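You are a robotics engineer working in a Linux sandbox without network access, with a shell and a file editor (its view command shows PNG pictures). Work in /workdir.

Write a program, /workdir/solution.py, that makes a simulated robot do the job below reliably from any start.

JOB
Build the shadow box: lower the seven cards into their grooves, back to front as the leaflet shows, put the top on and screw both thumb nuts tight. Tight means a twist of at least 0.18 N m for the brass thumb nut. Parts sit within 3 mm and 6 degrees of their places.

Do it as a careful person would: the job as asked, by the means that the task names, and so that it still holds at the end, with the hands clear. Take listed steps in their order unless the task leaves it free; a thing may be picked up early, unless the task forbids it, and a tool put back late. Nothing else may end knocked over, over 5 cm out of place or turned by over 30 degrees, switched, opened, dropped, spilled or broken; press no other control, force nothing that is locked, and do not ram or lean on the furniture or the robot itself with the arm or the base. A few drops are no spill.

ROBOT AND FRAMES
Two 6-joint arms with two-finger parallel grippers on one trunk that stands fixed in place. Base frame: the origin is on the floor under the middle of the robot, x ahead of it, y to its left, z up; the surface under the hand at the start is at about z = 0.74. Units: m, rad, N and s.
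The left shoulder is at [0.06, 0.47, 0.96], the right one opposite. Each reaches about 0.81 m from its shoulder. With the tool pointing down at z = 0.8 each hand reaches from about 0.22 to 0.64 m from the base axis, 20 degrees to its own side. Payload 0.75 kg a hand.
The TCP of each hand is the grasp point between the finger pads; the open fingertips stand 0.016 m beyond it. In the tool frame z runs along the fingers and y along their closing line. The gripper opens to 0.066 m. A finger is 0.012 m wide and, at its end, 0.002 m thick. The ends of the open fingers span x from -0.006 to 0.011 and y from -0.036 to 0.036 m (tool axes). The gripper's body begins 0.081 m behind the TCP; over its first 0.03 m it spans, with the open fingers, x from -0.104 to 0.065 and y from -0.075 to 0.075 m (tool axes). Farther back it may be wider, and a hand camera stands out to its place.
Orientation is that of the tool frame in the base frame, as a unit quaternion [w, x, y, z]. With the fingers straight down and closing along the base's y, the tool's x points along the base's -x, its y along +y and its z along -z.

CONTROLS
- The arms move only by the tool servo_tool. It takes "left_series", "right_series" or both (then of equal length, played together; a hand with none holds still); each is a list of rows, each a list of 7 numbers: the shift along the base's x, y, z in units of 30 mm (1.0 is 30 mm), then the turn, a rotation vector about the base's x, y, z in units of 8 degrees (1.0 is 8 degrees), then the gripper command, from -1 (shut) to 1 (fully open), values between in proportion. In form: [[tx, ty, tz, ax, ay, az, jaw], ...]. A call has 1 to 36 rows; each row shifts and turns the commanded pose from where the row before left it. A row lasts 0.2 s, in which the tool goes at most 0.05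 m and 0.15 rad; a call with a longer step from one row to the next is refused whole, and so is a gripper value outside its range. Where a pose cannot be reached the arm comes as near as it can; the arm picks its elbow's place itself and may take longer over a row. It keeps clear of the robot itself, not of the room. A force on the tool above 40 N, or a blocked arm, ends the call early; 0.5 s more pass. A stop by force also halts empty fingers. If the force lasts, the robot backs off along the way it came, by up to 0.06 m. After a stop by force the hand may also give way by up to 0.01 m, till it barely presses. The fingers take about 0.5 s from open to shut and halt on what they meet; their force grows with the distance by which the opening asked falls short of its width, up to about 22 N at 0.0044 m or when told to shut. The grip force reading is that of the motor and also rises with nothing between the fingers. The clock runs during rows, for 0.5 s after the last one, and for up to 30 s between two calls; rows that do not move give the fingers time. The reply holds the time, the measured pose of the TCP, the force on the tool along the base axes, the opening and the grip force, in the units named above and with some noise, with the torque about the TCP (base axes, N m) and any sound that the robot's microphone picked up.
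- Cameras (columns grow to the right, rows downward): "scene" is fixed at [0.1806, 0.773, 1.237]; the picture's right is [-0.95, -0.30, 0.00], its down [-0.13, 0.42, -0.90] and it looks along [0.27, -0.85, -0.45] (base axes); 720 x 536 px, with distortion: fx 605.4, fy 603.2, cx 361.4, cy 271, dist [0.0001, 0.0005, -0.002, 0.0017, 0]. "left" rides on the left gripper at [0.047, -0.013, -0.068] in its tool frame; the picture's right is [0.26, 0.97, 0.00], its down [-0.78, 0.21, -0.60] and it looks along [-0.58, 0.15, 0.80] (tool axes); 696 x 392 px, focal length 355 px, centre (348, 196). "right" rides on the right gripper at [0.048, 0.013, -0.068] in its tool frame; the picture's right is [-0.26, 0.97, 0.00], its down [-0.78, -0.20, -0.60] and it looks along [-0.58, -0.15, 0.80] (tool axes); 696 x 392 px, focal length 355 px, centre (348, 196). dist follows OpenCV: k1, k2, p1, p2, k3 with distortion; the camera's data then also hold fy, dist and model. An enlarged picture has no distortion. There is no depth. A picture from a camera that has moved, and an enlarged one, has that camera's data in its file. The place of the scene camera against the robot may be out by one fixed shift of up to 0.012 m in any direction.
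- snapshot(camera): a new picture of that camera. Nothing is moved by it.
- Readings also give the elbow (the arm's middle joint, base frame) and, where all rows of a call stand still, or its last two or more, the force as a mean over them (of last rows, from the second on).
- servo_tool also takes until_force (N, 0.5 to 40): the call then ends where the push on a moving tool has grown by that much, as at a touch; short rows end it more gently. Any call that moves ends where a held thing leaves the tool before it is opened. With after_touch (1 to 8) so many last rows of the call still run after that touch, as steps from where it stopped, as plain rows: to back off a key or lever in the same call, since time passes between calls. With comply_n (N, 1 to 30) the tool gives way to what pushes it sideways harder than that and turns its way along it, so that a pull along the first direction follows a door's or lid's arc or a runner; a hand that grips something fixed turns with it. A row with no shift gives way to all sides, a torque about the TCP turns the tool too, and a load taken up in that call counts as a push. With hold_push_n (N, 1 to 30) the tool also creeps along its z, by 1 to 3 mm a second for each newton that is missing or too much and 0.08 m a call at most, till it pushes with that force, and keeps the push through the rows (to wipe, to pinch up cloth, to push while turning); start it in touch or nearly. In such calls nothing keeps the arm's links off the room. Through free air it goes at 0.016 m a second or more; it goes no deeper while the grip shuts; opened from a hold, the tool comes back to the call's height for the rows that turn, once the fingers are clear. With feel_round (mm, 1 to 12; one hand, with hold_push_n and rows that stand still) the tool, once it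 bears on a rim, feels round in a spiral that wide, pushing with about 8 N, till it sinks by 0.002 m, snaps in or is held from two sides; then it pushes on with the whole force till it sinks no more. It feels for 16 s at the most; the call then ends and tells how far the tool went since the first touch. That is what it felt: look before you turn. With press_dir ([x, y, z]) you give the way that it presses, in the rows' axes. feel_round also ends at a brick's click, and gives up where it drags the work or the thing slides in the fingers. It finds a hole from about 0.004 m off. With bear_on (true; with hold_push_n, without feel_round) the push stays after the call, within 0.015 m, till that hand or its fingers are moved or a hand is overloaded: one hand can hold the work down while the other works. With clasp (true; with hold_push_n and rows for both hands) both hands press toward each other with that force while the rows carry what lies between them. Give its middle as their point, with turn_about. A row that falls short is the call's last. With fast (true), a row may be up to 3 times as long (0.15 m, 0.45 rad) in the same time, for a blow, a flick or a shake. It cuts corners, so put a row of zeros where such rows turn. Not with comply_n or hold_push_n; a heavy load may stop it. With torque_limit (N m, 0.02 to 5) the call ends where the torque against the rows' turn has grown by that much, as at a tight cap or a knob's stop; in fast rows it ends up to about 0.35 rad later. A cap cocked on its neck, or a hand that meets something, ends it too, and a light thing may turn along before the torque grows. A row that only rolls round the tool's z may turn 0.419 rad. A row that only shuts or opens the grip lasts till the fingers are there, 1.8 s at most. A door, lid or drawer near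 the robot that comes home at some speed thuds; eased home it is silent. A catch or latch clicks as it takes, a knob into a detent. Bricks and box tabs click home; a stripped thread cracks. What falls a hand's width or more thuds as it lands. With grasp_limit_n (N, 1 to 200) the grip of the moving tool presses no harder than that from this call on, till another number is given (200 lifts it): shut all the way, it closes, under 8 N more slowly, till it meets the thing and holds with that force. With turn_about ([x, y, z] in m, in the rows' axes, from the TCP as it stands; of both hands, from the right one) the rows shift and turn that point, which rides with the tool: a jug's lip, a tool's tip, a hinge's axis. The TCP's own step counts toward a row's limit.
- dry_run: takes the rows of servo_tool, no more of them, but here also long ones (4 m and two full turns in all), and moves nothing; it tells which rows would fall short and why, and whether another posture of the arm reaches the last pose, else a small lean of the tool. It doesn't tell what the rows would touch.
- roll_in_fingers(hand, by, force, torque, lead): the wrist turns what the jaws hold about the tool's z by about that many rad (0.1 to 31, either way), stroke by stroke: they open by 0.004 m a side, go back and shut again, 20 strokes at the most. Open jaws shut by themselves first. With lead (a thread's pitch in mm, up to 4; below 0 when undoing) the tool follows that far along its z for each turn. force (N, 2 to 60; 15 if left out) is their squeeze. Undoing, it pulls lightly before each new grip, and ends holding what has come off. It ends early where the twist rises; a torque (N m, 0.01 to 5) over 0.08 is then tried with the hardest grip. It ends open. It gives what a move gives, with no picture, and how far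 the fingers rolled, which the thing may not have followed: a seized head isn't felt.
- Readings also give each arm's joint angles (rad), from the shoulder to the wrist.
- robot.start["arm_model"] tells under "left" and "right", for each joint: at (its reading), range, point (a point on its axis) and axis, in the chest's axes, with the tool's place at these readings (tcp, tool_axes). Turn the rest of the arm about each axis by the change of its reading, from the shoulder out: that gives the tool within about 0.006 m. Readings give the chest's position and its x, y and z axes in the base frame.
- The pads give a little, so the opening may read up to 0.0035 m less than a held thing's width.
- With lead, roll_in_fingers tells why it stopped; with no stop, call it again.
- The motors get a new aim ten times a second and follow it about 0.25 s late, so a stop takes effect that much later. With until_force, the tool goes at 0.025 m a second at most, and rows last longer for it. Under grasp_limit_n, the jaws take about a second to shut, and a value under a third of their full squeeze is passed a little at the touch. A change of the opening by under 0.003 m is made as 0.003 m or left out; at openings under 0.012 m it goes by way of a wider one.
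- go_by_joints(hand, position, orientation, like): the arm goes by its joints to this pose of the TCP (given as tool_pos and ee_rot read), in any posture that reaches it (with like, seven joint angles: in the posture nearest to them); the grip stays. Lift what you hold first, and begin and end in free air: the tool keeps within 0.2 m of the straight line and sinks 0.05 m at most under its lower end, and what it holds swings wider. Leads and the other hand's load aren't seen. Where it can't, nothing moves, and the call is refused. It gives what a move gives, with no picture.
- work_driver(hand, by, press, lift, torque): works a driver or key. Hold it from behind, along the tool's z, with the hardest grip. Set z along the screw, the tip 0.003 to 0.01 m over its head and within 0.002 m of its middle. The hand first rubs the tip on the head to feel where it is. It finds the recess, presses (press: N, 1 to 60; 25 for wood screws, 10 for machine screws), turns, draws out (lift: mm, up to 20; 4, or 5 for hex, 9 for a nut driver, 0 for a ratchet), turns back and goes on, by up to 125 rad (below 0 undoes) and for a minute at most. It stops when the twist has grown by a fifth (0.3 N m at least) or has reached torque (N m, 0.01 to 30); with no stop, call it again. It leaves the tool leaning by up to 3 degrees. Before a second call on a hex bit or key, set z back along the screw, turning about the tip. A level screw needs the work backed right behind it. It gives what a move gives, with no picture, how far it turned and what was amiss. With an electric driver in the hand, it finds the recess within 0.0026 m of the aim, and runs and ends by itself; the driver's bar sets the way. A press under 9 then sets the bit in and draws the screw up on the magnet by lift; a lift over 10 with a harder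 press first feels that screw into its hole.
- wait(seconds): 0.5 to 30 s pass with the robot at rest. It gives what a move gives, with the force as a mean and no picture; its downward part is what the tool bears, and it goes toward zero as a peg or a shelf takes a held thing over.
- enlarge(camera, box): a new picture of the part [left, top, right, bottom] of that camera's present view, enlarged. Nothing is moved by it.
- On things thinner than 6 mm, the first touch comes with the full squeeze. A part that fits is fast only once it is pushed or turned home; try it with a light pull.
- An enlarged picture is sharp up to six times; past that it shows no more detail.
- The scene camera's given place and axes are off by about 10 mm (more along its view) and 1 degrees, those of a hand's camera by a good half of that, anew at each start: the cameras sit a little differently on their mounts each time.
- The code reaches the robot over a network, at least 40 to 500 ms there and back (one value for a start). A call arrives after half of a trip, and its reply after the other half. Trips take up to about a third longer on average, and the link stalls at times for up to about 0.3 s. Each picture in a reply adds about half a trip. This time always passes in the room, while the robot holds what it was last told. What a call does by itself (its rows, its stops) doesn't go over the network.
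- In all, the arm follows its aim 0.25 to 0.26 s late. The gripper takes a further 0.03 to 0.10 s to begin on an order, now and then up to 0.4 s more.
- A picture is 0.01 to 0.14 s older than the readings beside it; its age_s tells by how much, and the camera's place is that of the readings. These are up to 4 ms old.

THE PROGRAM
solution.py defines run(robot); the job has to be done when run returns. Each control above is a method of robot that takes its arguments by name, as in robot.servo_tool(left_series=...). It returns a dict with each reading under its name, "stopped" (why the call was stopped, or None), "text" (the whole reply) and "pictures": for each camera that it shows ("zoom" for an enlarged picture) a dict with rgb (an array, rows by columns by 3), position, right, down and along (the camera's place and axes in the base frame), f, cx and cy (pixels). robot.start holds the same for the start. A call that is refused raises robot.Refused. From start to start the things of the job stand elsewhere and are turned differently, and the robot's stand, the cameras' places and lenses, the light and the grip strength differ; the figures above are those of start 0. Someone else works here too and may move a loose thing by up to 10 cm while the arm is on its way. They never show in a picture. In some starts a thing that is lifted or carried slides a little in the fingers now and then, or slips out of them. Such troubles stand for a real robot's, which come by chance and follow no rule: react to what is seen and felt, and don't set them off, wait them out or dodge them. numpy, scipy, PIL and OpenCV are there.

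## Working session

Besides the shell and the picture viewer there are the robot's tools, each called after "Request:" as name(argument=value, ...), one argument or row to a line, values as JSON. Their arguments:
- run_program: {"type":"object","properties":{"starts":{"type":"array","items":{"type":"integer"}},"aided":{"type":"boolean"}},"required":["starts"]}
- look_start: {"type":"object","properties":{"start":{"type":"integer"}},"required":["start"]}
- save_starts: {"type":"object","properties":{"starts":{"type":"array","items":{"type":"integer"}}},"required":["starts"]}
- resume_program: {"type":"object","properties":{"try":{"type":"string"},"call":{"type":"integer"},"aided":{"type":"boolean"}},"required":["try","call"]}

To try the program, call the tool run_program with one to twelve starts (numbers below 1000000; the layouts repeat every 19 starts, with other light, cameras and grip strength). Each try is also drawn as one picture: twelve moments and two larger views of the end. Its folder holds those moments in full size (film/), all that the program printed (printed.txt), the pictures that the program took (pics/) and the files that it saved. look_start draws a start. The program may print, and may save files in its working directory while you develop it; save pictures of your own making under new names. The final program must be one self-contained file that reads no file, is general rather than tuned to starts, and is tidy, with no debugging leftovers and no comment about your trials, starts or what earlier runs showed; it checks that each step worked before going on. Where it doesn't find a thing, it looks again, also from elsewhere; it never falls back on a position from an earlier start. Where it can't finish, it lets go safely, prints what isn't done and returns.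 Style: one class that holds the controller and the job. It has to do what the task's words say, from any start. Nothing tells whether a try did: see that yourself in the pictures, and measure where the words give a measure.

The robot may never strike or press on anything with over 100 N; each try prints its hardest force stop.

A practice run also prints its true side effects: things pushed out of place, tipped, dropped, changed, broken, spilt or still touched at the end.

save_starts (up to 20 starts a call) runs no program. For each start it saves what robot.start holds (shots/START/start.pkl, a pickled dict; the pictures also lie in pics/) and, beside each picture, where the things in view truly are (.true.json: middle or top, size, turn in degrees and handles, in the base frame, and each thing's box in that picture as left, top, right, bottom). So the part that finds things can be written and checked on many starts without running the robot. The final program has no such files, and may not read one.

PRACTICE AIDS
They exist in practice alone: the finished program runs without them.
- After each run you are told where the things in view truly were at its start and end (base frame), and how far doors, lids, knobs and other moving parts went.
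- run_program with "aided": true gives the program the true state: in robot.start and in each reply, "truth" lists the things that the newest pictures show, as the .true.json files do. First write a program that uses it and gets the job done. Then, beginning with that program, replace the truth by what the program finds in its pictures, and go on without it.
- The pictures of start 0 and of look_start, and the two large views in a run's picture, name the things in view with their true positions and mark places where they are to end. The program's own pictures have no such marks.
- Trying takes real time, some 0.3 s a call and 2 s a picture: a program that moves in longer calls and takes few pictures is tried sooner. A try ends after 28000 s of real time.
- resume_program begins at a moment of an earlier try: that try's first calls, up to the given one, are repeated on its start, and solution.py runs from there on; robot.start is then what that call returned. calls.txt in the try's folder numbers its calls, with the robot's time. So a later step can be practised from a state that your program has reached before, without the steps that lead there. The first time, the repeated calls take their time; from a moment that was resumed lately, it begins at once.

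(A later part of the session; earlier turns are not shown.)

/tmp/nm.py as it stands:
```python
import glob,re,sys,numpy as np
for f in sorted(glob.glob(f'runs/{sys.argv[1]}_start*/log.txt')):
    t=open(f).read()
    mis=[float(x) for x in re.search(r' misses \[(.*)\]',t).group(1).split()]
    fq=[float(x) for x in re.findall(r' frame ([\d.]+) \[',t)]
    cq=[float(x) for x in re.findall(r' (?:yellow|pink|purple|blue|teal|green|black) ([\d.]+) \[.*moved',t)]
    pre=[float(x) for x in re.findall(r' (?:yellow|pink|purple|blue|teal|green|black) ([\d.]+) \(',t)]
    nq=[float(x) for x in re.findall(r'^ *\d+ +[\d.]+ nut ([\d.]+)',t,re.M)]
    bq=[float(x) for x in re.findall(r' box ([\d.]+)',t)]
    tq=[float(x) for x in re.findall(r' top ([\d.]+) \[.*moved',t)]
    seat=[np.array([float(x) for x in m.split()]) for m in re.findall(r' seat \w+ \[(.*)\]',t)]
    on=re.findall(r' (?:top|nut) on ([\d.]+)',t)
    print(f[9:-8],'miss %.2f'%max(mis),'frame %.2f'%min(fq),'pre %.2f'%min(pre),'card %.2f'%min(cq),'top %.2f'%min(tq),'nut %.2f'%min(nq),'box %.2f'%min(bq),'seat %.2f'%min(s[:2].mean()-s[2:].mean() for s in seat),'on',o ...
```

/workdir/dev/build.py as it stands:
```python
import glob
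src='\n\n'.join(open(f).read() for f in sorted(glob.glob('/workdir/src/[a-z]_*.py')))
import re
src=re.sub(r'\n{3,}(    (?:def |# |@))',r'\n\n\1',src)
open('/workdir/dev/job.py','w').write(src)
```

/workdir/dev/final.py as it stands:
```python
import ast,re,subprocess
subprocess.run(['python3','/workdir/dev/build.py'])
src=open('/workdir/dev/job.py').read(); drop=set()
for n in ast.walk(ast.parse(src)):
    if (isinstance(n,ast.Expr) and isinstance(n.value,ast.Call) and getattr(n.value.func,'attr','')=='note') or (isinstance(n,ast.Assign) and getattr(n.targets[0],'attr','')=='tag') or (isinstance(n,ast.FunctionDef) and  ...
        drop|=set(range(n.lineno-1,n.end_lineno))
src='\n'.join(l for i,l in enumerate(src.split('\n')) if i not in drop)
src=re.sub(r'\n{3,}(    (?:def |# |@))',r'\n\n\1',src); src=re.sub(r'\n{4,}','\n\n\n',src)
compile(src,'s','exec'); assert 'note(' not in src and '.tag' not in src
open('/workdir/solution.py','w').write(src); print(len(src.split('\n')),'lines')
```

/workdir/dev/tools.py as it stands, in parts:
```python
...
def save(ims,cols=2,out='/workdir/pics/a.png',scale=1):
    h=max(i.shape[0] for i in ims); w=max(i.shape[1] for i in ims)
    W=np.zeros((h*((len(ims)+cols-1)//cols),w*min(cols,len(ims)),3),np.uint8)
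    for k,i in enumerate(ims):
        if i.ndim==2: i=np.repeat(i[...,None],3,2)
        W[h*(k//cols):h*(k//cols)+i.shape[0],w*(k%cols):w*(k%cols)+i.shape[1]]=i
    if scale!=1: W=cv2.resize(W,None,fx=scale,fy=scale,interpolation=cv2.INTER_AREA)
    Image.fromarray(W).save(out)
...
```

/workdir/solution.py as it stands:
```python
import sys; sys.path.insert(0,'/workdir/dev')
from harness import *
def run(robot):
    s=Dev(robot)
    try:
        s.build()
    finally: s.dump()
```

```bash
cd /workdir; python3 /tmp/nm.py 060; grep -A32 "STEP putting the box back" runs/060_start340/log.txt | cut -c1-210 | head -40; grep -B3 "TROUBLE" runs/060_start33[019]/log.txt runs/060_start340/log.txt -h | cut -c1-150
```

```text
start330 miss 0.62 frame 0.62 pre 0.28 card 0.78 top 0.83 nut 0.56 box 0.61 seat 0.85 on ['0.745', '0.138', '0.766', '0.77'] corners 7 toptries 1 holes 2 stops 2 strokes 23
start331 miss 0.30 frame 0.60 pre 0.22 card 0.66 top 0.82 nut 0.05 box 0.46 seat 0.83 on ['0.818', '0.83', '0.251', '0.779'] corners 9 toptries 1 holes 3 stops 2 strokes 23
start332 miss 0.35 frame 0.66 pre 0.69 card 0.75 top 0.86 nut 0.80 box 0.63 seat 0.89 on ['0.846', '0.869', '0.811'] corners 7 toptries 1 holes 2 stops 2 strokes 24
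start333 miss 0.31 frame 0.69 pre 0.70 card 0.77 top 0.82 nut 0.55 box 0.62 seat 0.78 on ['0.816', '0.893', '0.88'] corners 7 toptries 1 holes 2 stops 2 strokes 23
start334 miss 0.39 frame 0.61 pre 0.26 card 0.77 top 0.73 nut 0.46 box 0.47 seat 0.89 on ['0.771', '0.798', '0.779'] corners 7 toptries 2 holes 3 stops 2 strokes 24
start335 miss 0.45 frame 0.60 pre 0.30 card 0.69 top 0.92 nut 0.66 box 0.49 seat 0.92 on ['0.833', '0.802', '0.755'] corners 7 toptries 1 holes 3 stops 2 strokes 23
start336 miss 0.38 frame 0.62 pre 0.19 card 0.79 top 0.79 nut 0.76 box 0.65 seat 0.83 on ['0.843', '0.926', '0.839'] corners 7 toptries 1 holes 2 stops 2 strokes 23
start337 miss 0.26 frame 0.67 pre 0.72 card 0.83 top 0.83 nut 0.74 box 0.60 seat 0.89 on ['0.831', '0.874', '0.826'] corners 7 toptries 1 holes 2 stops 3 strokes 24
start338 miss 0.22 frame 0.66 pre 0.28 card 0.84 top 0.90 nut 0.78 box 0.64 seat 0.85 on ['0.861', '0.875', '0.805'] corners 7 toptries 1 holes 3 stops 2 strokes 23
start339 miss 0.37 frame 0.67 pre 0.59 card 0.76 top 0.79 nut 0.48 box 0.63 seat 0.87 on ['0.871', '0.788', '0.201', '0.751'] corners 7 toptries 1 holes 2 stops 3 strokes 25
start340 miss 0.53 frame 0.61 pre 0.32 card 0.79 top 0.87 nut 0.66 box 0.63 seat 0.83 on ['0.859', '0.117', '0.885', '0.805'] corners 7 toptries 1 holes 2 stops 2 strokes 23
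start341 miss 0.58 frame 0.59 pre 0.28 card 0.83 top 0.75 nut 0.55 box 0.62 seat 0.85 on ['0.843', '0.862', '0.789'] corners 7 toptries 1 holes 2 stops 2 strokes 23
438 816.7 STEP putting the box back
439 820.9   mv left [255.  87. 953.] [-65. -26.  -7.] err [ 1.2 -0.8  8.1] 2.4deg st 0.382 F [3.9, -4.8, 1.3] op 0.0659
440 826.1   mv right [350. -63. 931.] [-17.   0.   0.] err [ 2.1 -2.6 -5.4] 2.0deg st 0.528 F [-3.0, -5.1, -3.5] op 0.0655
441 826.1 frame 0.635 [-0.12  1.05  1.67 -0.18  0.52 -0.17]
442 829.0   mv right [351. -62. 887.] [-18.  -0.   1.] err [-0.9  1.2  0. ] 0.6deg st 0.519 F [0.9, 2.7, -1.6] op 0.0398
443 830.5   mv right [351. -62. 867.] [-18.  -0.   1.] err [-0.4  0.2  0.2] 0.2deg st 0.514 F [6.6, 8.4, -0.6] op 0.0398
444 831.7 grip 0.02 32.7
445 833.3   mv right [350. -62. 877.] [-17.  -0.   1.] err [-0.2 -1.2 -5.7] 0.8deg st 0.517 F [5.1, 6.2, -4.6] op 0.0203
446 836.5    servo_tool STOP stopped in row 9 (right hand): the held thing left the tool; the commanded pose is now the measured one ['stopped in row 9 (right hand): the held thing left the tool; the commanded 
446 836.5 TROUBLE putting the box back stopped in row 9 (right hand): the held thing left the tool; the commanded pose is now the measured one
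446 836.5 STEP putting the box back
449 840.2   mv left [ 255.   86. 1011.] [-64. -24.  -9.] err [ 0.7  0.2 -1.8] 0.4deg st 0.414 F [0.2, -2.4, 0.5] op 0.0659
452 844.1   mv right [450. -86. 928.] [-15.   1.   0.] err [ 0.7  0.9 -2.7] 0.3deg st 0.571 F [-0.6, -1.0, -0.7] op 0.0199
453 845.7   mv left [256.  88. 955.] [-65. -26.  -7.] err [-0.9 -0.7  0. ] 0.4deg st 0.382 F [0.3, -4.1, -0.9] op 0.0659
454 845.7 frame 0.614 [ 80.56 -17.86   1.33   0.44  -0.2    2.05]
454 845.7 STEP clearing the hands
455 853.1   mv left [ 300.  280. 1000.] [0. 0. 0.] err [-0.  -0.1  4.6] 1.2deg st 0.389 F [-1.5, 0.1, -2.2] op 0.0659
456 856.1   mv right [ 300. -280. 1000.] [0. 0. 0.] err [ 2.7  2.4 10.5] 1.2deg st 0.389 F [0.9, 1.0, 0.8] op 0.0659
456 856.1 DONE 0
456 856.1 DUMP log.pkl
227 428.7 grip 0.023 33.0
228 430.5   mv right [ 507. -296.  787.] [-15.  -8. -29.] err [-0.2 -0.1 -2. ] 0.2deg st 0.403 F [-0.7, 0.0, -2.8] op 0.0231
229 433.2    servo_tool STOP stopped in row 7 (right hand): the held thing left the tool; the commanded pose is now the measured one ['heard: thud', '
229 433.2 TROUBLE putting the left nut on it has slipped out of the fingers
--
271 488.1 evidence 0.468 31.001
272 493.1   mv right [ 486. -306.  806.] [-15.   0.   0.] err [-5.3  0.6 -3.2] 0.7deg st 0.459 F [2.7, 1.4, -0.6] op 0.0659
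273 493.1 nut 0.048
273 493.1 TROUBLE putting the right nut on the nut is not at the fingers
--
239 386.8   mv right [ 536. -299.  761.] [-15.   0.   0.] err [-0.   0.4 -1.1] 0.2deg st 0.506 F [8.6, 2.3, -1.3] op 0.042
240 388.3 grip 0.023 32.4
241 389.8    servo_tool STOP stopped in row 5 (right hand): the held thing left the tool; the commanded pose is now the measured one ['stopped in row 
241 389.8 TROUBLE putting the right nut on it has slipped out of the fingers
--
212 397.8   mv right [ 497. -410.  763.] [-15.   0.   0.] err [ 0.2  0.8 -1.2] 0.2deg st 0.441 F [7.3, 1.8, -0.9] op 0.0417
213 398.9 grip 0.025 33.0
214 401.0    servo_tool STOP stopped in row 5 (right hand): the held thing left the tool; the commanded pose is now the measured one ['stopped in row 
214 401.0 TROUBLE putting the left nut on it has slipped out of the fingers
--
444 831.7 grip 0.02 32.7
445 833.3   mv right [350. -62. 877.] [-17.  -0.   1.] err [-0.2 -1.2 -5.7] 0.8deg st 0.517 F [5.1, 6.2, -4.6] op 0.0203
446 836.5    servo_tool STOP stopped in row 9 (right hand): the held thing left the tool; the commanded pose is now the measured one ['stopped in row 
446 836.5 TROUBLE putting the box back stopped in row 9 (right hand): the held thing left the tool; the commanded pose is now the measured one
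```

View /workdir/runs/060_start340/film.png

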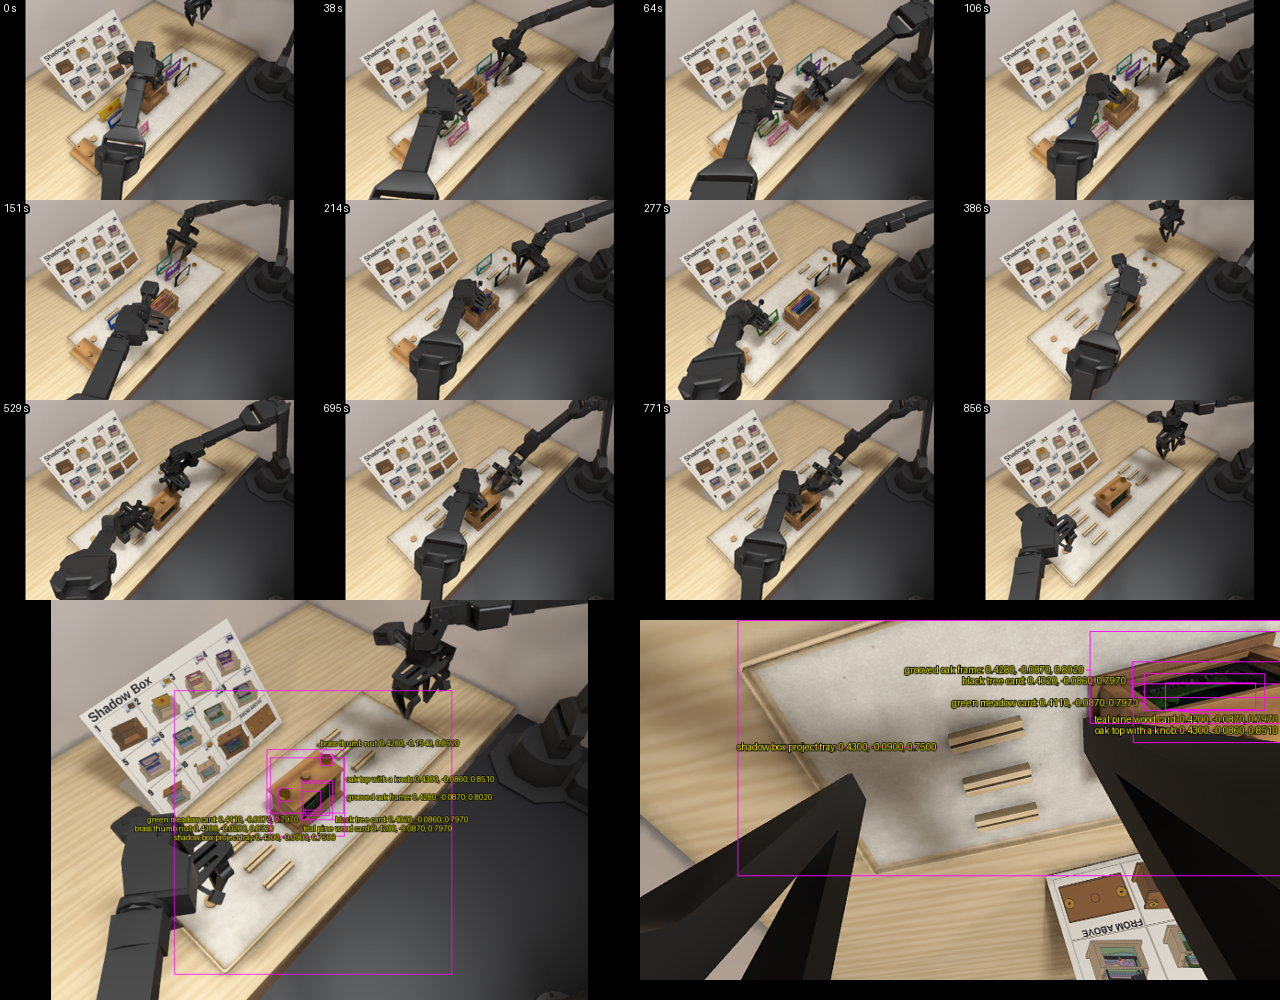

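```bash
cd /workdir && python3 - <<'E'
import glob,re,numpy as np
q=[]
for f in sorted(glob.glob('runs/04[3-9]_start*/log.txt')+glob.glob('runs/0[56]*_start*/log.txt')):
    t=open(f).read()
    for m in re.finditer(r'^ *(\d+) +[\d.]+ nut ([\d.]+) \[(.*?)\] \[(.*?)\] in frame \[(.*?)\]',t,re.M): q.append((float(m.group(2)),f[5:-8],m.group(1),m.group(4),m.group(5)))
q.sort(); print(len(q))
for x in q[:22]: print(x)
E
```

```text
3169
(0.528, '059_start312', '64', ' 8.   -0.14 47.53', ' 168.74 -299.45    9.77')
(0.556, '045_start202', '258', ' 6.83  2.38 52.47', ' 124.1  -304.8    16.19')
(0.578, '044_start2', '132', ' 18.76   4.81 171.82', '  50.59 -323.27   12.86')
(0.581, '045_start203', '215', '10.14  1.06 46.1 ', '  72.18 -287.58   14.2 ')
(0.595, '045_start201', '212', ' 8.66  3.   46.14', ' 159.68 -336.39   17.62')
(0.599, '046_start230', '299', '12.65  5.59 40.63', ' 127.9  -306.47   12.78')
(0.643, '046_start231', '279', ' 9.3   6.95 45.27', '  70.61 -237.33   15.08')
(0.65, '060_start330', '275', '10.73 -2.92 49.28', '  37.18 -344.47   11.3 ')
(0.655, '044_start1', '293', ' 8.74  0.77 51.71', '  13.14 -323.79   10.38')
(0.66, '046_start229', '256', ' 1.99  1.37 66.62', ' 102.24 -201.42   -1.04')
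(0.662, '046_start227', '273', '12.03  4.42 48.68', '  50.11 -313.34   12.69')
(0.667, '044_start1', '330', '10.45  2.14 50.45', '  11.58 -323.11   12.81')
(0.688, '044_start1', '88', ' 9.   -0.71 57.27', '  41.9  -312.02    9.98')
(0.691, '044_start1', '139', '10.67 -1.58 52.3 ', '  34.36 -318.97   13.29')
(0.691, '044_start1', '222', ' 8.1  -2.07 55.93', '  20.96 -321.96   10.33')
(0.696, '060_start334', '230', ' 3.52  0.1  15.9 ', ' -0.97  67.59 128.08')
(0.699, '051_start250', '256', ' 8.47  0.32 66.39', '  68.44 -293.45    0.34')
(0.708, '045_start206', '287', '11.35  6.15 43.19', '  89.65 -251.72   14.29')
(0.715, '060_start331', '472', '-0.08 -1.66 24.27', '  2.26  66.46 103.95')
(0.718, '059_start312', '109', ' 4.64 -0.55 15.96', ' -0.8  -68.12 130.94')
(0.72, '059_start312', '112', ' 4.63 -0.55 15.89', '  0.24 -68.28 104.47')
(0.722, '045_start210', '474', ' 1.82 -0.61 18.75', '  0.86  66.62 103.7 ')
```

```bash
cd /workdir && python3 dev/final.py && cmp solution.py dev/solution_v9.py && cp -r src src_v9 && grep -n "note\|open(\|workdir" solution.py; diff dev/solution_v8.py solution.py | grep '^>'
```

```text
1497 lines
> OPEN_TIPS = FINGERTIP + np.array([[0, 26, 0], [0, -26, 0]]) * MM
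>         self.clutter = np.empty((0, 3))
>     def mark_clutter(self, pic, nut):
>         """Keep the points round a nut at which something other than the tray's bare floor shows."""
>         steps, back = np.arange(-36, 37, 4) * MM, inv(self.camera(pic))
>         points = np.stack(np.broadcast_arrays(steps[:, None], steps, self.floor), 2) + apply(nut, NUT_MIDDLE) * [1, 1, 0]
>         covered = (1 - painted(pic, "tray")["paint"]) * (pic["clear"] & ~silhouette(pic, NUT, back @ nut, 25))
>         points = points[sample(covered, project(pic, apply(back, points))) > 0.9]
>         self.clutter = np.vstack([self.clutter, points + [0, 0, 4 * MM]])
> 
>         if not quality:
>             return None, 0
>         self.mark_clutter(pic, nut)
>         return max(nut, nut @ OVERTURNED, key=evidence), quality
>         self.move(hand, self.reachable(hand, shift(z=0.006) @ end), pace=0.015)
>         """How awkward it is for the arm and the open fingers to have the tool at T."""
>         cramped = (norm(self.clutter[:, None] - apply(T, OPEN_TIPS), axis=2) < 8 * MM).sum() > 1
>         return (far / 0.02) ** 4 + ((SIDE[hand] * yaw / DEG - 20) / 80) ** 4 + (norm(lean) / DEG / 30) ** 2 + 12 * cramped
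>     def measure_nut(self, pic, guess, least=0.55):
>         """The pose in the tool's frame of the nut that is near the fingers; least is the poorest match that counts."""
>         if quality < least:
>     def take_nut(self, hand, nut, grip):
>         """Look at the loose nut from over that grip and take it. Returns its pose. A grip that fails is avoided later."""
>         try:
>             self.travel(hand, grip @ shift(z=-0.045))
>             seen = self.tool(hand) @ self.measure_nut(self.look(hand), inv(self.tool(hand)) @ nut, least=0.38)
>             correction = pose(apply(seen - nut, NUT_MIDDLE))
>             self.grasp(hand, correction @ grip, ROUND_OPENING, 25.4 * MM)
>         except Trouble:
>             self.clutter = np.vstack([self.clutter, apply(grip, OPEN_TIPS)])
>             raise
>         return correction @ nut
> 
>         self.take_nut(hand, nut, start)
>         nut = self.take_nut(hand, nut, nut @ inv(held))
>     def run_down(self, hand):
>         """Turn the nut on the hand's side stroke by stroke till it resists. Returns its height over its seat before that."""
>         self.jaws[hand] = 0.036
>         self.travel(hand, tool_pose(apply(self.frame, [0, SIDE[hand] * STUD_Y, 0.155]), yaw_of(self.frame) - 50 * DEG))
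>         self.find_spindle(hand, -140 * DEG)
>         for _ in range(20):
>             height, start = self.centre_on_nut(hand), self.wrist(hand)
>             self.jaws[hand] = 0
>             if self.roll(hand, min(3.6, 2.6 - start), 0.41 if height > 1.3 * MM else 0.2, torque_limit=0.12):
>                 return height
>             self.jaws[hand] = 0.036
>             self.roll(hand, start - self.wrist(hand))
>         raise Trouble("the nut does not run down")
> 
>         """Screw a nut tight while the other hand holds the box. One that is tight but not firm gets a second go."""
>         borne = 0
>         for _ in range(5):
>             was_tight = borne > TIGHT
>             if self.run_down(hand) < 3 * MM:
>                 borne = max(borne, self.firm_up(hand))
>             if was_tight or borne > 0.9 * FIRM:
>         if borne < TIGHT:
```

Request:
run_program(
  starts=[342,343,344,345,346,347,348,40007,50003,60001,70004,80005],
)

```text
start 342: the program ran to its end; ended at 804 s after 473 calls; force stops 0; side effects: none; picture: runs/061_start342/film.png
truly, at the start (base frame, m): black tree card middle [0.46, -0.23, 0.787], turned -90.0 degrees; green meadow card middle [0.455, 0.145, 0.787], turned -90.0 degrees; teal pine wood card middle [0.58, -0.23, 0.787], turned -90.0 degrees; blue hill card middle [0.515, 0.145, 0.787], turned -90.0 degrees; purple mountain card middle [0.52, -0.23, 0.787], turned -90.0 degrees; pink cloud card middle [0.395, 0.145, 0.787], turned -90.0 degrees; yellow sun card middle [0.575, 0.145, 0.787], turned -90.0 degrees; oak top with a knob middle [0.477, 0.315, 0.766], turned 18.0 degrees; brass thumb nut middle [0.555, -0.35, 0.751], turned 90.0 degrees; brass thumb nut middle [0.495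, -0.331, 0.751], turned 154.0 degrees; grooved oak frame middle [0.5, -0.04, 0.802], turned -90.0 degrees; shadow box project tray middle [0.48, -0.04, 0.75], turned -90.0 degrees
truly, at the end (base frame, m): black tree card middle [0.472, -0.04, 0.797], turned -90.0 degrees; green meadow card middle [0.482, -0.04, 0.797], turned -90.0 degrees; teal pine wood card middle [0.491, -0.04, 0.797], turned -90.0 degrees; oak top with a knob middle [0.5, -0.039, 0.851], turned -90.0 degrees; brass thumb nut middle [0.499, 0.027, 0.852], turned 70.0 degrees; brass thumb nut middle [0.499, -0.107, 0.852], turned 121.0 degrees; grooved oak frame middle [0.499, -0.04, 0.802], turned -90.0 degrees; shadow box project tray middle [0.48, -0.04, 0.75], turned -90.0 degrees
The right nut is down and bore 0.31 N m.
The left nut is down and bore 0.33 N m.
The shadow box is built.

start 343: the program ran to its end; ended at 832 s after 533 calls; force stops 0; side effects: none; picture: runs/061_start343/film.png
truly, at the start (base frame, m): black tree card middle [0.51, -0.18, 0.787], turned -90.0 degrees; green meadow card middle [0.505, 0.195, 0.787], turned -90.0 degrees; teal pine wood card middle [0.63, -0.18, 0.787], turned -90.0 degrees; blue hill card middle [0.565, 0.195, 0.787], turned -90.0 degrees; purple mountain card middle [0.57, -0.18, 0.787], turned -90.0 degrees; pink cloud card middle [0.445, 0.195, 0.787], turned -90.0 degrees; yellow sun card middle [0.625, 0.195, 0.787], turned -90.0 degrees; oak top with a knob middle [0.505, 0.377, 0.767], turned -41.0 degrees; brass thumb nut middle [0.605, -0.3, 0.751], turned 90.0 degrees; brass thumb nut middle [0.535, -0.3, 0.751], turned 90.0 degrees
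truly, at the end (base frame, m): black tree card middle [0.524, 0.01, 0.797], turned -90.0 degrees; green meadow card middle [0.534, 0.01, 0.797], turned -90.0 degrees; teal pine wood card middle [0.542, 0.01, 0.797], turned -90.0 degrees; oak top with a knob middle [0.552, 0.011, 0.851], turned -90.0 degrees; brass thumb nut middle [0.552, -0.057, 0.852], turned 41.0 degrees; brass thumb nut middle [0.552, 0.077, 0.852], turned 75.0 degrees; grooved oak frame middle [0.551, 0.01, 0.802], turned -90.0 degrees; shadow box project tray middle [0.53, 0.01, 0.75], turned -90.0 degrees
Trouble with putting the right nut on: the nut is not at the fingers.
The right nut is down and bore 0.31 N m.
The left nut is down and bore 0.34 N m.
The shadow box is built.

start 344: the program ran to its end; ended at 784 s after 480 calls; force stops 0; side effects: none; picture: runs/061_start344/film.png
truly, at the start (base frame, m): black tree card middle [0.46, -0.18, 0.787], turned -90.0 degrees; green meadow card middle [0.455, 0.195, 0.787], turned -90.0 degrees; teal pine wood card middle [0.58, -0.18, 0.787], turned -90.0 degrees; blue hill card middle [0.515, 0.195, 0.787], turned -90.0 degrees; purple mountain card middle [0.52, -0.18, 0.787], turned -90.0 degrees; pink cloud card middle [0.395, 0.195, 0.787], turned -90.0 degrees; yellow sun card middle [0.575, 0.195, 0.787], turned -90.0 degrees; oak top with a knob middle [0.374, 0.352, 0.767], turned 17.0 degrees; brass thumb nut middle [0.555, -0.3, 0.751], turned 90.0 degrees; brass thumb nut middle [0.478, -0.32, 0.751], turned 27.0 degrees; grooved oak frame middle [0.5, 0.01, 0.802], turned -90.0 degrees; shadow box project tray middle [0.48, 0.01, 0.75], turned -90.0 degrees
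truly, at the end (base frame, m): black tree card middle [0.474, 0.009, 0.797], turned -90.0 degrees; green meadow card middle [0.483, 0.01, 0.797], turned -90.0 degrees; teal pine wood card middle [0.492, 0.009, 0.797], turned -90.0 degrees; blue hill card middle [0.501, 0.01, 0.797], turned -90.0 degrees; purple mountain card middle [0.51, 0.009, 0.797], turned -90.0 degrees; oak top with a knob middle [0.501, 0.01, 0.851], turned -90.0 degrees; brass thumb nut middle [0.501, -0.057, 0.852], turned 56.0 degrees; brass thumb nut middle [0.501, 0.077, 0.852], turned 1.0 degrees; grooved oak frame middle [0.501, 0.01, 0.802], turned -90.0 degrees; shadow box project tray middle [0.48, 0.01, 0.75], turned -90.0 degrees
The right nut is down and bore 0.36 N m.
The left nut is down and bore 0.35 N m.
The shadow box is built.

start 345: the program ran to its end; ended at 853 s after 485 calls; force stops 0; side effects: none; picture: runs/061_start345/film.png
truly, at the start (base frame, m): black tree card middle [0.46, -0.18, 0.787], turned -90.0 degrees; green meadow card middle [0.455, 0.195, 0.787], turned -90.0 degrees; teal pine wood card middle [0.58, -0.18, 0.787], turned -90.0 degrees; blue hill card middle [0.515, 0.195, 0.787], turned -90.0 degrees; purple mountain card middle [0.52, -0.18, 0.787], turned -90.0 degrees; pink cloud card middle [0.395, 0.195, 0.787], turned -90.0 degrees; yellow sun card middle [0.575, 0.195, 0.787], turned -90.0 degrees; oak top with a knob middle [0.559, 0.397, 0.767], turned -112.0 degrees; brass thumb nut middle [0.537, -0.308, 0.751], turned 68.0 degrees; brass thumb nut middle [0.485, -0.3, 0.751], turned 90.0 degrees; grooved oak frame middle [0.499, 0.01, 0.802], turned -90.0 degrees; shadow box project tray middle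 [0.48, 0.01, 0.75], turned -90.0 degrees
truly, at the end (base frame, m): black tree card middle [0.473, 0.01, 0.797], turned -90.0 degrees; green meadow card middle [0.482, 0.009, 0.797], turned -90.0 degrees; teal pine wood card middle [0.491, 0.009, 0.797], turned -90.0 degrees; blue hill card middle [0.5, 0.009, 0.797], turned -90.0 degrees; oak top with a knob middle [0.5, 0.01, 0.851], turned -90.0 degrees; brass thumb nut middle [0.5, -0.057, 0.852], turned 23.0 degrees; brass thumb nut middle [0.5, 0.077, 0.852], turned 80.0 degrees; grooved oak frame middle [0.5, 0.01, 0.802], turned -90.0 degrees; shadow box project tray middle [0.48, 0.01, 0.75], turned -90.0 degrees
The right nut is down and bore 0.34 N m.
The left nut is down and bore 0.33 N m.
The shadow box is built.

start 346: the program ran to its end; ended at 718 s after 446 calls; force stops 0; side effects: none; picture: runs/061_start346/film.png
truly, at the start (base frame, m): black tree card middle [0.46, -0.18, 0.787], turned -90.0 degrees; green meadow card middle [0.455, 0.195, 0.787], turned -90.0 degrees; teal pine wood card middle [0.58, -0.18, 0.787], turned -90.0 degrees; blue hill card middle [0.515, 0.195, 0.787], turned -90.0 degrees; purple mountain card middle [0.52, -0.18, 0.787], turned -90.0 degrees; pink cloud card middle [0.395, 0.195, 0.787], turned -90.0 degrees; yellow sun card middle [0.575, 0.195, 0.787], turned -90.0 degrees; oak top with a knob middle [0.58, 0.313, 0.766], turned -178.0 degrees; brass thumb nut middle [0.565, -0.317, 0.751], turned -16.0 degrees; brass thumb nut middle [0.485, -0.3, 0.751], turned 90.0 degrees; grooved oak frame middle [0.499, 0.01, 0.802], turned -90.0 degrees; shadow box project tray middle [0.48, 0.01, 0.75], turned -90.0 degrees
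truly, at the end (base frame, m): black tree card middle [0.473, 0.011, 0.797], turned -90.0 degrees; green meadow card middle [0.482, 0.011, 0.797], turned -90.0 degrees; teal pine wood card middle [0.491, 0.011, 0.797], turned -90.0 degrees; oak top with a knob middle [0.499, 0.011, 0.851], turned 89.0 degrees; brass thumb nut middle [0.5, 0.077, 0.852], turned -17.0 degrees; brass thumb nut middle [0.499, -0.057, 0.852], turned 54.0 degrees; grooved oak frame middle [0.499, 0.01, 0.802], turned -90.0 degrees; shadow box project tray middle [0.48, 0.01, 0.75], turned -90.0 degrees
The right nut is down and bore 0.37 N m.
The left nut is down and bore 0.35 N m.
The shadow box is built.

start 347: the program ran to its end; ended at 986 s after 526 calls; force stops 0; side effects: none; picture: runs/061_start347/film.png
truly, at the start (base frame, m): black tree card middle [0.46, -0.18, 0.787], turned -90.0 degrees; green meadow card middle [0.455, 0.195, 0.787], turned -90.0 degrees; teal pine wood card middle [0.58, -0.18, 0.787], turned -90.0 degrees; blue hill card middle [0.515, 0.195, 0.787], turned -90.0 degrees; purple mountain card middle [0.52, -0.18, 0.787], turned -90.0 degrees; pink cloud card middle [0.395, 0.195, 0.787], turned -90.0 degrees; yellow sun card middle [0.575, 0.195, 0.787], turned -90.0 degrees; oak top with a knob middle [0.552, 0.403, 0.767], turned -144.0 degrees; brass thumb nut middle [0.555, -0.3, 0.751], turned 90.0 degrees; brass thumb nut middle [0.485, -0.3, 0.751], turned 90.0 degrees; grooved oak frame middle [0.499, 0.01, 0.802], turned -90.0 degrees; shadow box project tray middle [0.48, 0.01, 0.75], turned -90.0 degrees
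truly, at the end (base frame, m): black tree card middle [0.473, 0.009, 0.797], turned -89.0 degrees; green meadow card middle [0.483, 0.008, 0.797], turned -89.0 degrees; teal pine wood card middle [0.491, 0.008, 0.797], turned -89.0 degrees; oak top with a knob middle [0.501, 0.01, 0.851], turned 90.0 degrees; brass thumb nut middle [0.5, 0.076, 0.852], turned 113.0 degrees; brass thumb nut middle [0.501, -0.058, 0.852], turned 58.0 degrees; grooved oak frame middle [0.5, 0.009, 0.802], turned -89.0 degrees; shadow box project tray middle [0.48, 0.01, 0.75], turned -90.0 degrees
The right nut is down and bore 0.33 N m.
The left nut is down and bore 0.33 N m.
The shadow box is built.

start 348: the program ran to its end; ended at 733 s after 447 calls; force stops 0; side effects: none; picture: runs/061_start348/film.png
truly, at the start (base frame, m): black tree card middle [0.36, -0.18, 0.787], turned -90.0 degrees; green meadow card middle [0.355, 0.195, 0.787], turned -90.0 degrees; teal pine wood card middle [0.48, -0.18, 0.787], turned -90.0 degrees; blue hill card middle [0.415, 0.195, 0.787], turned -90.0 degrees; purple mountain card middle [0.42, -0.18, 0.787], turned -90.0 degrees; pink cloud card middle [0.295, 0.195, 0.787], turned -90.0 degrees; yellow sun card middle [0.475, 0.195, 0.787], turned -90.0 degrees; oak top with a knob middle [0.431, 0.401, 0.767], turned 107.0 degrees; brass thumb nut middle [0.455, -0.3, 0.751], turned 90.0 degrees; brass thumb nut middle [0.385, -0.3, 0.751], turned 90.0 degrees; grooved oak frame middle [0.399, 0.01, 0.802], turned -90.0 degrees; shadow box project tray middle [0.38, 0.01, 0.75], turned -90.0 degrees
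truly, at the end (base frame, m): black tree card middle [0.374, 0.01, 0.797], turned -96.0 degrees; green meadow card middle [0.383, 0.009, 0.797], turned -96.0 degrees; teal pine wood card middle [0.392, 0.007, 0.797], turned -96.0 degrees; oak top with a knob middle [0.401, 0.007, 0.851], turned 84.0 degrees; brass thumb nut middle [0.409, 0.073, 0.852], turned 54.0 degrees; brass thumb nut middle [0.394, -0.06, 0.852], turned 64.0 degrees; grooved oak frame middle [0.401, 0.006, 0.802], turned -96.0 degrees; shadow box project tray middle [0.38, 0.01, 0.75], turned -90.0 degrees
Trouble with putting the top on: it has slipped out of the fingers.
Trouble with putting the left nut on: it has slipped out of the fingers.
The right nut is down and bore 0.34 N m.
The left nut is down and bore 0.29 N m.
The shadow box is built.

start 40007: the program ran to its end; ended at 769 s after 497 calls; force stops 0; side effects: none; picture: runs/061_start40007/film.png
truly, at the start (base frame, m): black tree card middle [0.46, -0.18, 0.787], turned -90.0 degrees; green meadow card middle [0.455, 0.195, 0.787], turned -90.0 degrees; teal pine wood card middle [0.58, -0.18, 0.787], turned -90.0 degrees; blue hill card middle [0.515, 0.195, 0.787], turned -90.0 degrees; purple mountain card middle [0.52, -0.18, 0.787], turned -90.0 degrees; pink cloud card middle [0.395, 0.195, 0.787], turned -90.0 degrees; yellow sun card middle [0.575, 0.195, 0.787], turned -90.0 degrees; oak top with a knob middle [0.406, 0.353, 0.766], turned -6.0 degrees; brass thumb nut middle [0.555, -0.3, 0.751], turned 90.0 degrees; brass thumb nut middle [0.485, -0.3, 0.751], turned 90.0 degrees; grooved oak frame middle [0.5, 0.01, 0.802], turned -90.0 degrees; shadow box project tray middle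 [0.48, 0.01, 0.75], turned -90.0 degrees
truly, at the end (base frame, m): black tree card middle [0.472, 0.01, 0.797], turned -90.0 degrees; green meadow card middle [0.481, 0.011, 0.797], turned -90.0 degrees; teal pine wood card middle [0.491, 0.01, 0.797], turned -90.0 degrees; blue hill card middle [0.5, 0.011, 0.797], turned -90.0 degrees; purple mountain card middle [0.509, 0.01, 0.797], turned -90.0 degrees; oak top with a knob middle [0.499, 0.011, 0.851], turned -90.0 degrees; brass thumb nut middle [0.5, 0.077, 0.852], turned 48.0 degrees; brass thumb nut middle [0.5, -0.057, 0.852], turned 67.0 degrees; grooved oak frame middle [0.499, 0.01, 0.802], turned -90.0 degrees; shadow box project tray middle [0.48, 0.01, 0.75], turned -90.0 degrees
The right nut is down and bore 0.34 N m.
The left nut is down and bore 0.33 N m.
The shadow box is built.

start 50003: the program ran to its end; ended at 928 s after 510 calls; force stops 0; side effects: none; picture: runs/061_start50003/film.png
truly, at the start (base frame, m): black tree card middle [0.51, -0.23, 0.787], turned -90.0 degrees; green meadow card middle [0.505, 0.145, 0.787], turned -90.0 degrees; teal pine wood card middle [0.63, -0.23, 0.787], turned -90.0 degrees; blue hill card middle [0.565, 0.145, 0.787], turned -90.0 degrees; purple mountain card middle [0.57, -0.23, 0.787], turned -90.0 degrees; pink cloud card middle [0.445, 0.145, 0.787], turned -90.0 degrees; yellow sun card middle [0.625, 0.145, 0.787], turned -90.0 degrees; oak top with a knob middle [0.432, 0.289, 0.766], turned -12.0 degrees; brass thumb nut middle [0.585, -0.356, 0.751], turned 146.0 degrees; brass thumb nut middle [0.535, -0.35, 0.751], turned 90.0 degrees; grooved oak frame middle [0.55, -0.04, 0.802], turned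 -90.0 degrees; shadow box project tray middle [0.53, -0.04, 0.75], turned -90.0 degrees
truly, at the end (base frame, m): black tree card middle [0.524, -0.04, 0.797], turned -90.0 degrees; green meadow card middle [0.533, -0.039, 0.797], turned -90.0 degrees; teal pine wood card middle [0.542, -0.039, 0.797], turned -90.0 degrees; oak top with a knob middle [0.552, -0.039, 0.851], turned -90.0 degrees; brass thumb nut middle [0.552, 0.027, 0.852], turned 159.0 degrees; brass thumb nut middle [0.552, -0.107, 0.852], turned 69.0 degrees; grooved oak frame middle [0.551, -0.04, 0.802], turned -90.0 degrees; shadow box project tray middle [0.53, -0.04, 0.75], turned -90.0 degrees
The right nut is down and bore 0.32 N m.
The left nut is down and bore 0.35 N m.
The shadow box is built.

start 60001: the program ran to its end; ended at 717 s after 432 calls; force stops 0; side effects: none; picture: runs/061_start60001/film.png
truly, at the start (base frame, m): black tree card middle [0.36, -0.18, 0.787], turned -90.0 degrees; green meadow card middle [0.355, 0.195, 0.787], turned -90.0 degrees; teal pine wood card middle [0.48, -0.18, 0.787], turned -90.0 degrees; blue hill card middle [0.415, 0.195, 0.787], turned -90.0 degrees; purple mountain card middle [0.42, -0.18, 0.787], turned -90.0 degrees; pink cloud card middle [0.295, 0.195, 0.787], turned -90.0 degrees; yellow sun card middle [0.475, 0.195, 0.787], turned -90.0 degrees; oak top with a knob middle [0.465, 0.379, 0.767], turned 130.0 degrees; brass thumb nut middle [0.455, -0.3, 0.751], turned 90.0 degrees; brass thumb nut middle [0.385, -0.3, 0.751], turned 90.0 degrees; grooved oak frame middle [0.399, 0.01, 0.802], turned -90.0 degrees; shadow box project tray middle [0.38, 0.01, 0.75], turned -90.0 degrees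; shadow box leaflet middle [0.674, 0.031, 0.873], turned -92.0 degrees
truly, at the end (base frame, m): black tree card middle [0.375, 0.01, 0.797], turned -87.0 degrees; green meadow card middle [0.384, 0.011, 0.797], turned -87.0 degrees; teal pine wood card middle [0.393, 0.011, 0.797], turned -87.0 degrees; blue hill card middle [0.402, 0.011, 0.797], turned -87.0 degrees; oak top with a knob middle [0.402, 0.011, 0.851], turned 93.0 degrees; brass thumb nut middle [0.405, -0.056, 0.852], turned 58.0 degrees; brass thumb nut middle [0.398, 0.078, 0.852], turned 57.0 degrees; grooved oak frame middle [0.401, 0.011, 0.802], turned -87.0 degrees; shadow box project tray middle [0.38, 0.01, 0.75], turned -90.0 degrees
The right nut is down and bore 0.35 N m.
The left nut is down and bore 0.34 N m.
The shadow box is built.

start 70004: the program ran to its end; ended at 820 s after 531 calls; force stops 0; side effects: none; picture: runs/061_start70004/film.png
truly, at the start (base frame, m): black tree card middle [0.46, -0.18, 0.787], turned -90.0 degrees; green meadow card middle [0.455, 0.195, 0.787], turned -90.0 degrees; teal pine wood card middle [0.58, -0.18, 0.787], turned -90.0 degrees; blue hill card middle [0.515, 0.195, 0.787], turned -90.0 degrees; purple mountain card middle [0.52, -0.18, 0.787], turned -90.0 degrees; pink cloud card middle [0.395, 0.195, 0.787], turned -90.0 degrees; yellow sun card middle [0.575, 0.195, 0.787], turned -90.0 degrees; oak top with a knob middle [0.588, 0.368, 0.767], turned 174.0 degrees; brass thumb nut middle [0.571, -0.312, 0.751], turned -27.0 degrees; brass thumb nut middle [0.485, -0.3, 0.751], turned 90.0 degrees; grooved oak frame middle [0.5, 0.01, 0.802], turned -90.0 degrees; shadow box project tray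 middle [0.48, 0.01, 0.75], turned -90.0 degrees
truly, at the end (base frame, m): black tree card middle [0.473, 0.009, 0.797], turned -91.0 degrees; green meadow card middle [0.482, 0.009, 0.797], turned -90.0 degrees; teal pine wood card middle [0.491, 0.01, 0.797], turned -91.0 degrees; blue hill card middle [0.5, 0.01, 0.797], turned -90.0 degrees; oak top with a knob middle [0.5, 0.009, 0.851], turned 89.0 degrees; brass thumb nut middle [0.5, 0.076, 0.852], turned -70.0 degrees; brass thumb nut middle [0.499, -0.058, 0.852], turned 53.0 degrees; grooved oak frame middle [0.499, 0.009, 0.802], turned -90.0 degrees; shadow box project tray middle [0.48, 0.01, 0.75], turned -90.0 degrees
The right nut is down and bore 0.35 N m.
The left nut is down and bore 0.35 N m.
The shadow box is built.

start 80005: the program ran to its end; ended at 824 s after 501 calls; force stops 0; side effects: none; picture: runs/061_start80005/film.png
truly, at the start (base frame, m): black tree card middle [0.51, -0.23, 0.787], turned -90.0 degrees; green meadow card middle [0.505, 0.145, 0.787], turned -90.0 degrees; teal pine wood card middle [0.63, -0.23, 0.787], turned -90.0 degrees; blue hill card middle [0.565, 0.145, 0.787], turned -90.0 degrees; purple mountain card middle [0.57, -0.23, 0.787], turned -90.0 degrees; pink cloud card middle [0.445, 0.145, 0.787], turned -90.0 degrees; yellow sun card middle [0.625, 0.145, 0.787], turned -90.0 degrees; oak top with a knob middle [0.494, 0.358, 0.767], turned 73.0 degrees; brass thumb nut middle [0.605, -0.35, 0.751], turned 90.0 degrees; brass thumb nut middle [0.535, -0.35, 0.751], turned 90.0 degrees; grooved oak frame middle [0.55, -0.04, 0.802], turned -90.0 degrees; shadow box project tray middle [0.53, -0.04, 0.75],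 turned -90.0 degrees
truly, at the end (base frame, m): black tree card middle [0.523, -0.039, 0.797], turned -90.0 degrees; green meadow card middle [0.532, -0.039, 0.797], turned -89.0 degrees; teal pine wood card middle [0.541, -0.038, 0.797], turned -89.0 degrees; blue hill card middle [0.55, -0.038, 0.797], turned -89.0 degrees; oak top with a knob middle [0.55, -0.038, 0.851], turned 90.0 degrees; brass thumb nut middle [0.551, -0.105, 0.852], turned 48.0 degrees; brass thumb nut middle [0.55, 0.029, 0.852], turned 70.0 degrees; grooved oak frame middle [0.55, -0.038, 0.802], turned -89.0 degrees; shadow box project tray middle [0.53, -0.04, 0.75], turned -90.0 degrees
The right nut is down and bore 0.37 N m.
The left nut is down and bore 0.33 N m.
The shadow box is built.
```

```bash
cd /workdir && python3 - <<'E'
import glob,os
from PIL import Image,ImageDraw
W=Image.new('RGB',(4*400,3*300))
for i,d in enumerate(sorted(glob.glob('runs/061_start*'))):
    fs=[f for f in sorted(glob.glob(d+'/pics/*.png')) if not os.path.basename(f).startswith('000')]
    nz=[k for k,f in enumerate(fs) if 'zoom' not in f]
    f=fs[nz[13]-1]
    im=Image.open(f).crop((150,0,550,300)); ImageDraw.Draw(im).text((4,285),d[14:]+' '+os.path.basename(f),fill=(255,255,0))
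    W.paste(im,((i%4)*400,(i//4)*300))
W.save('pics/a.png')
E
cmp solution.py runs/061_start348/solution.py && echo same
```

```text
same
```

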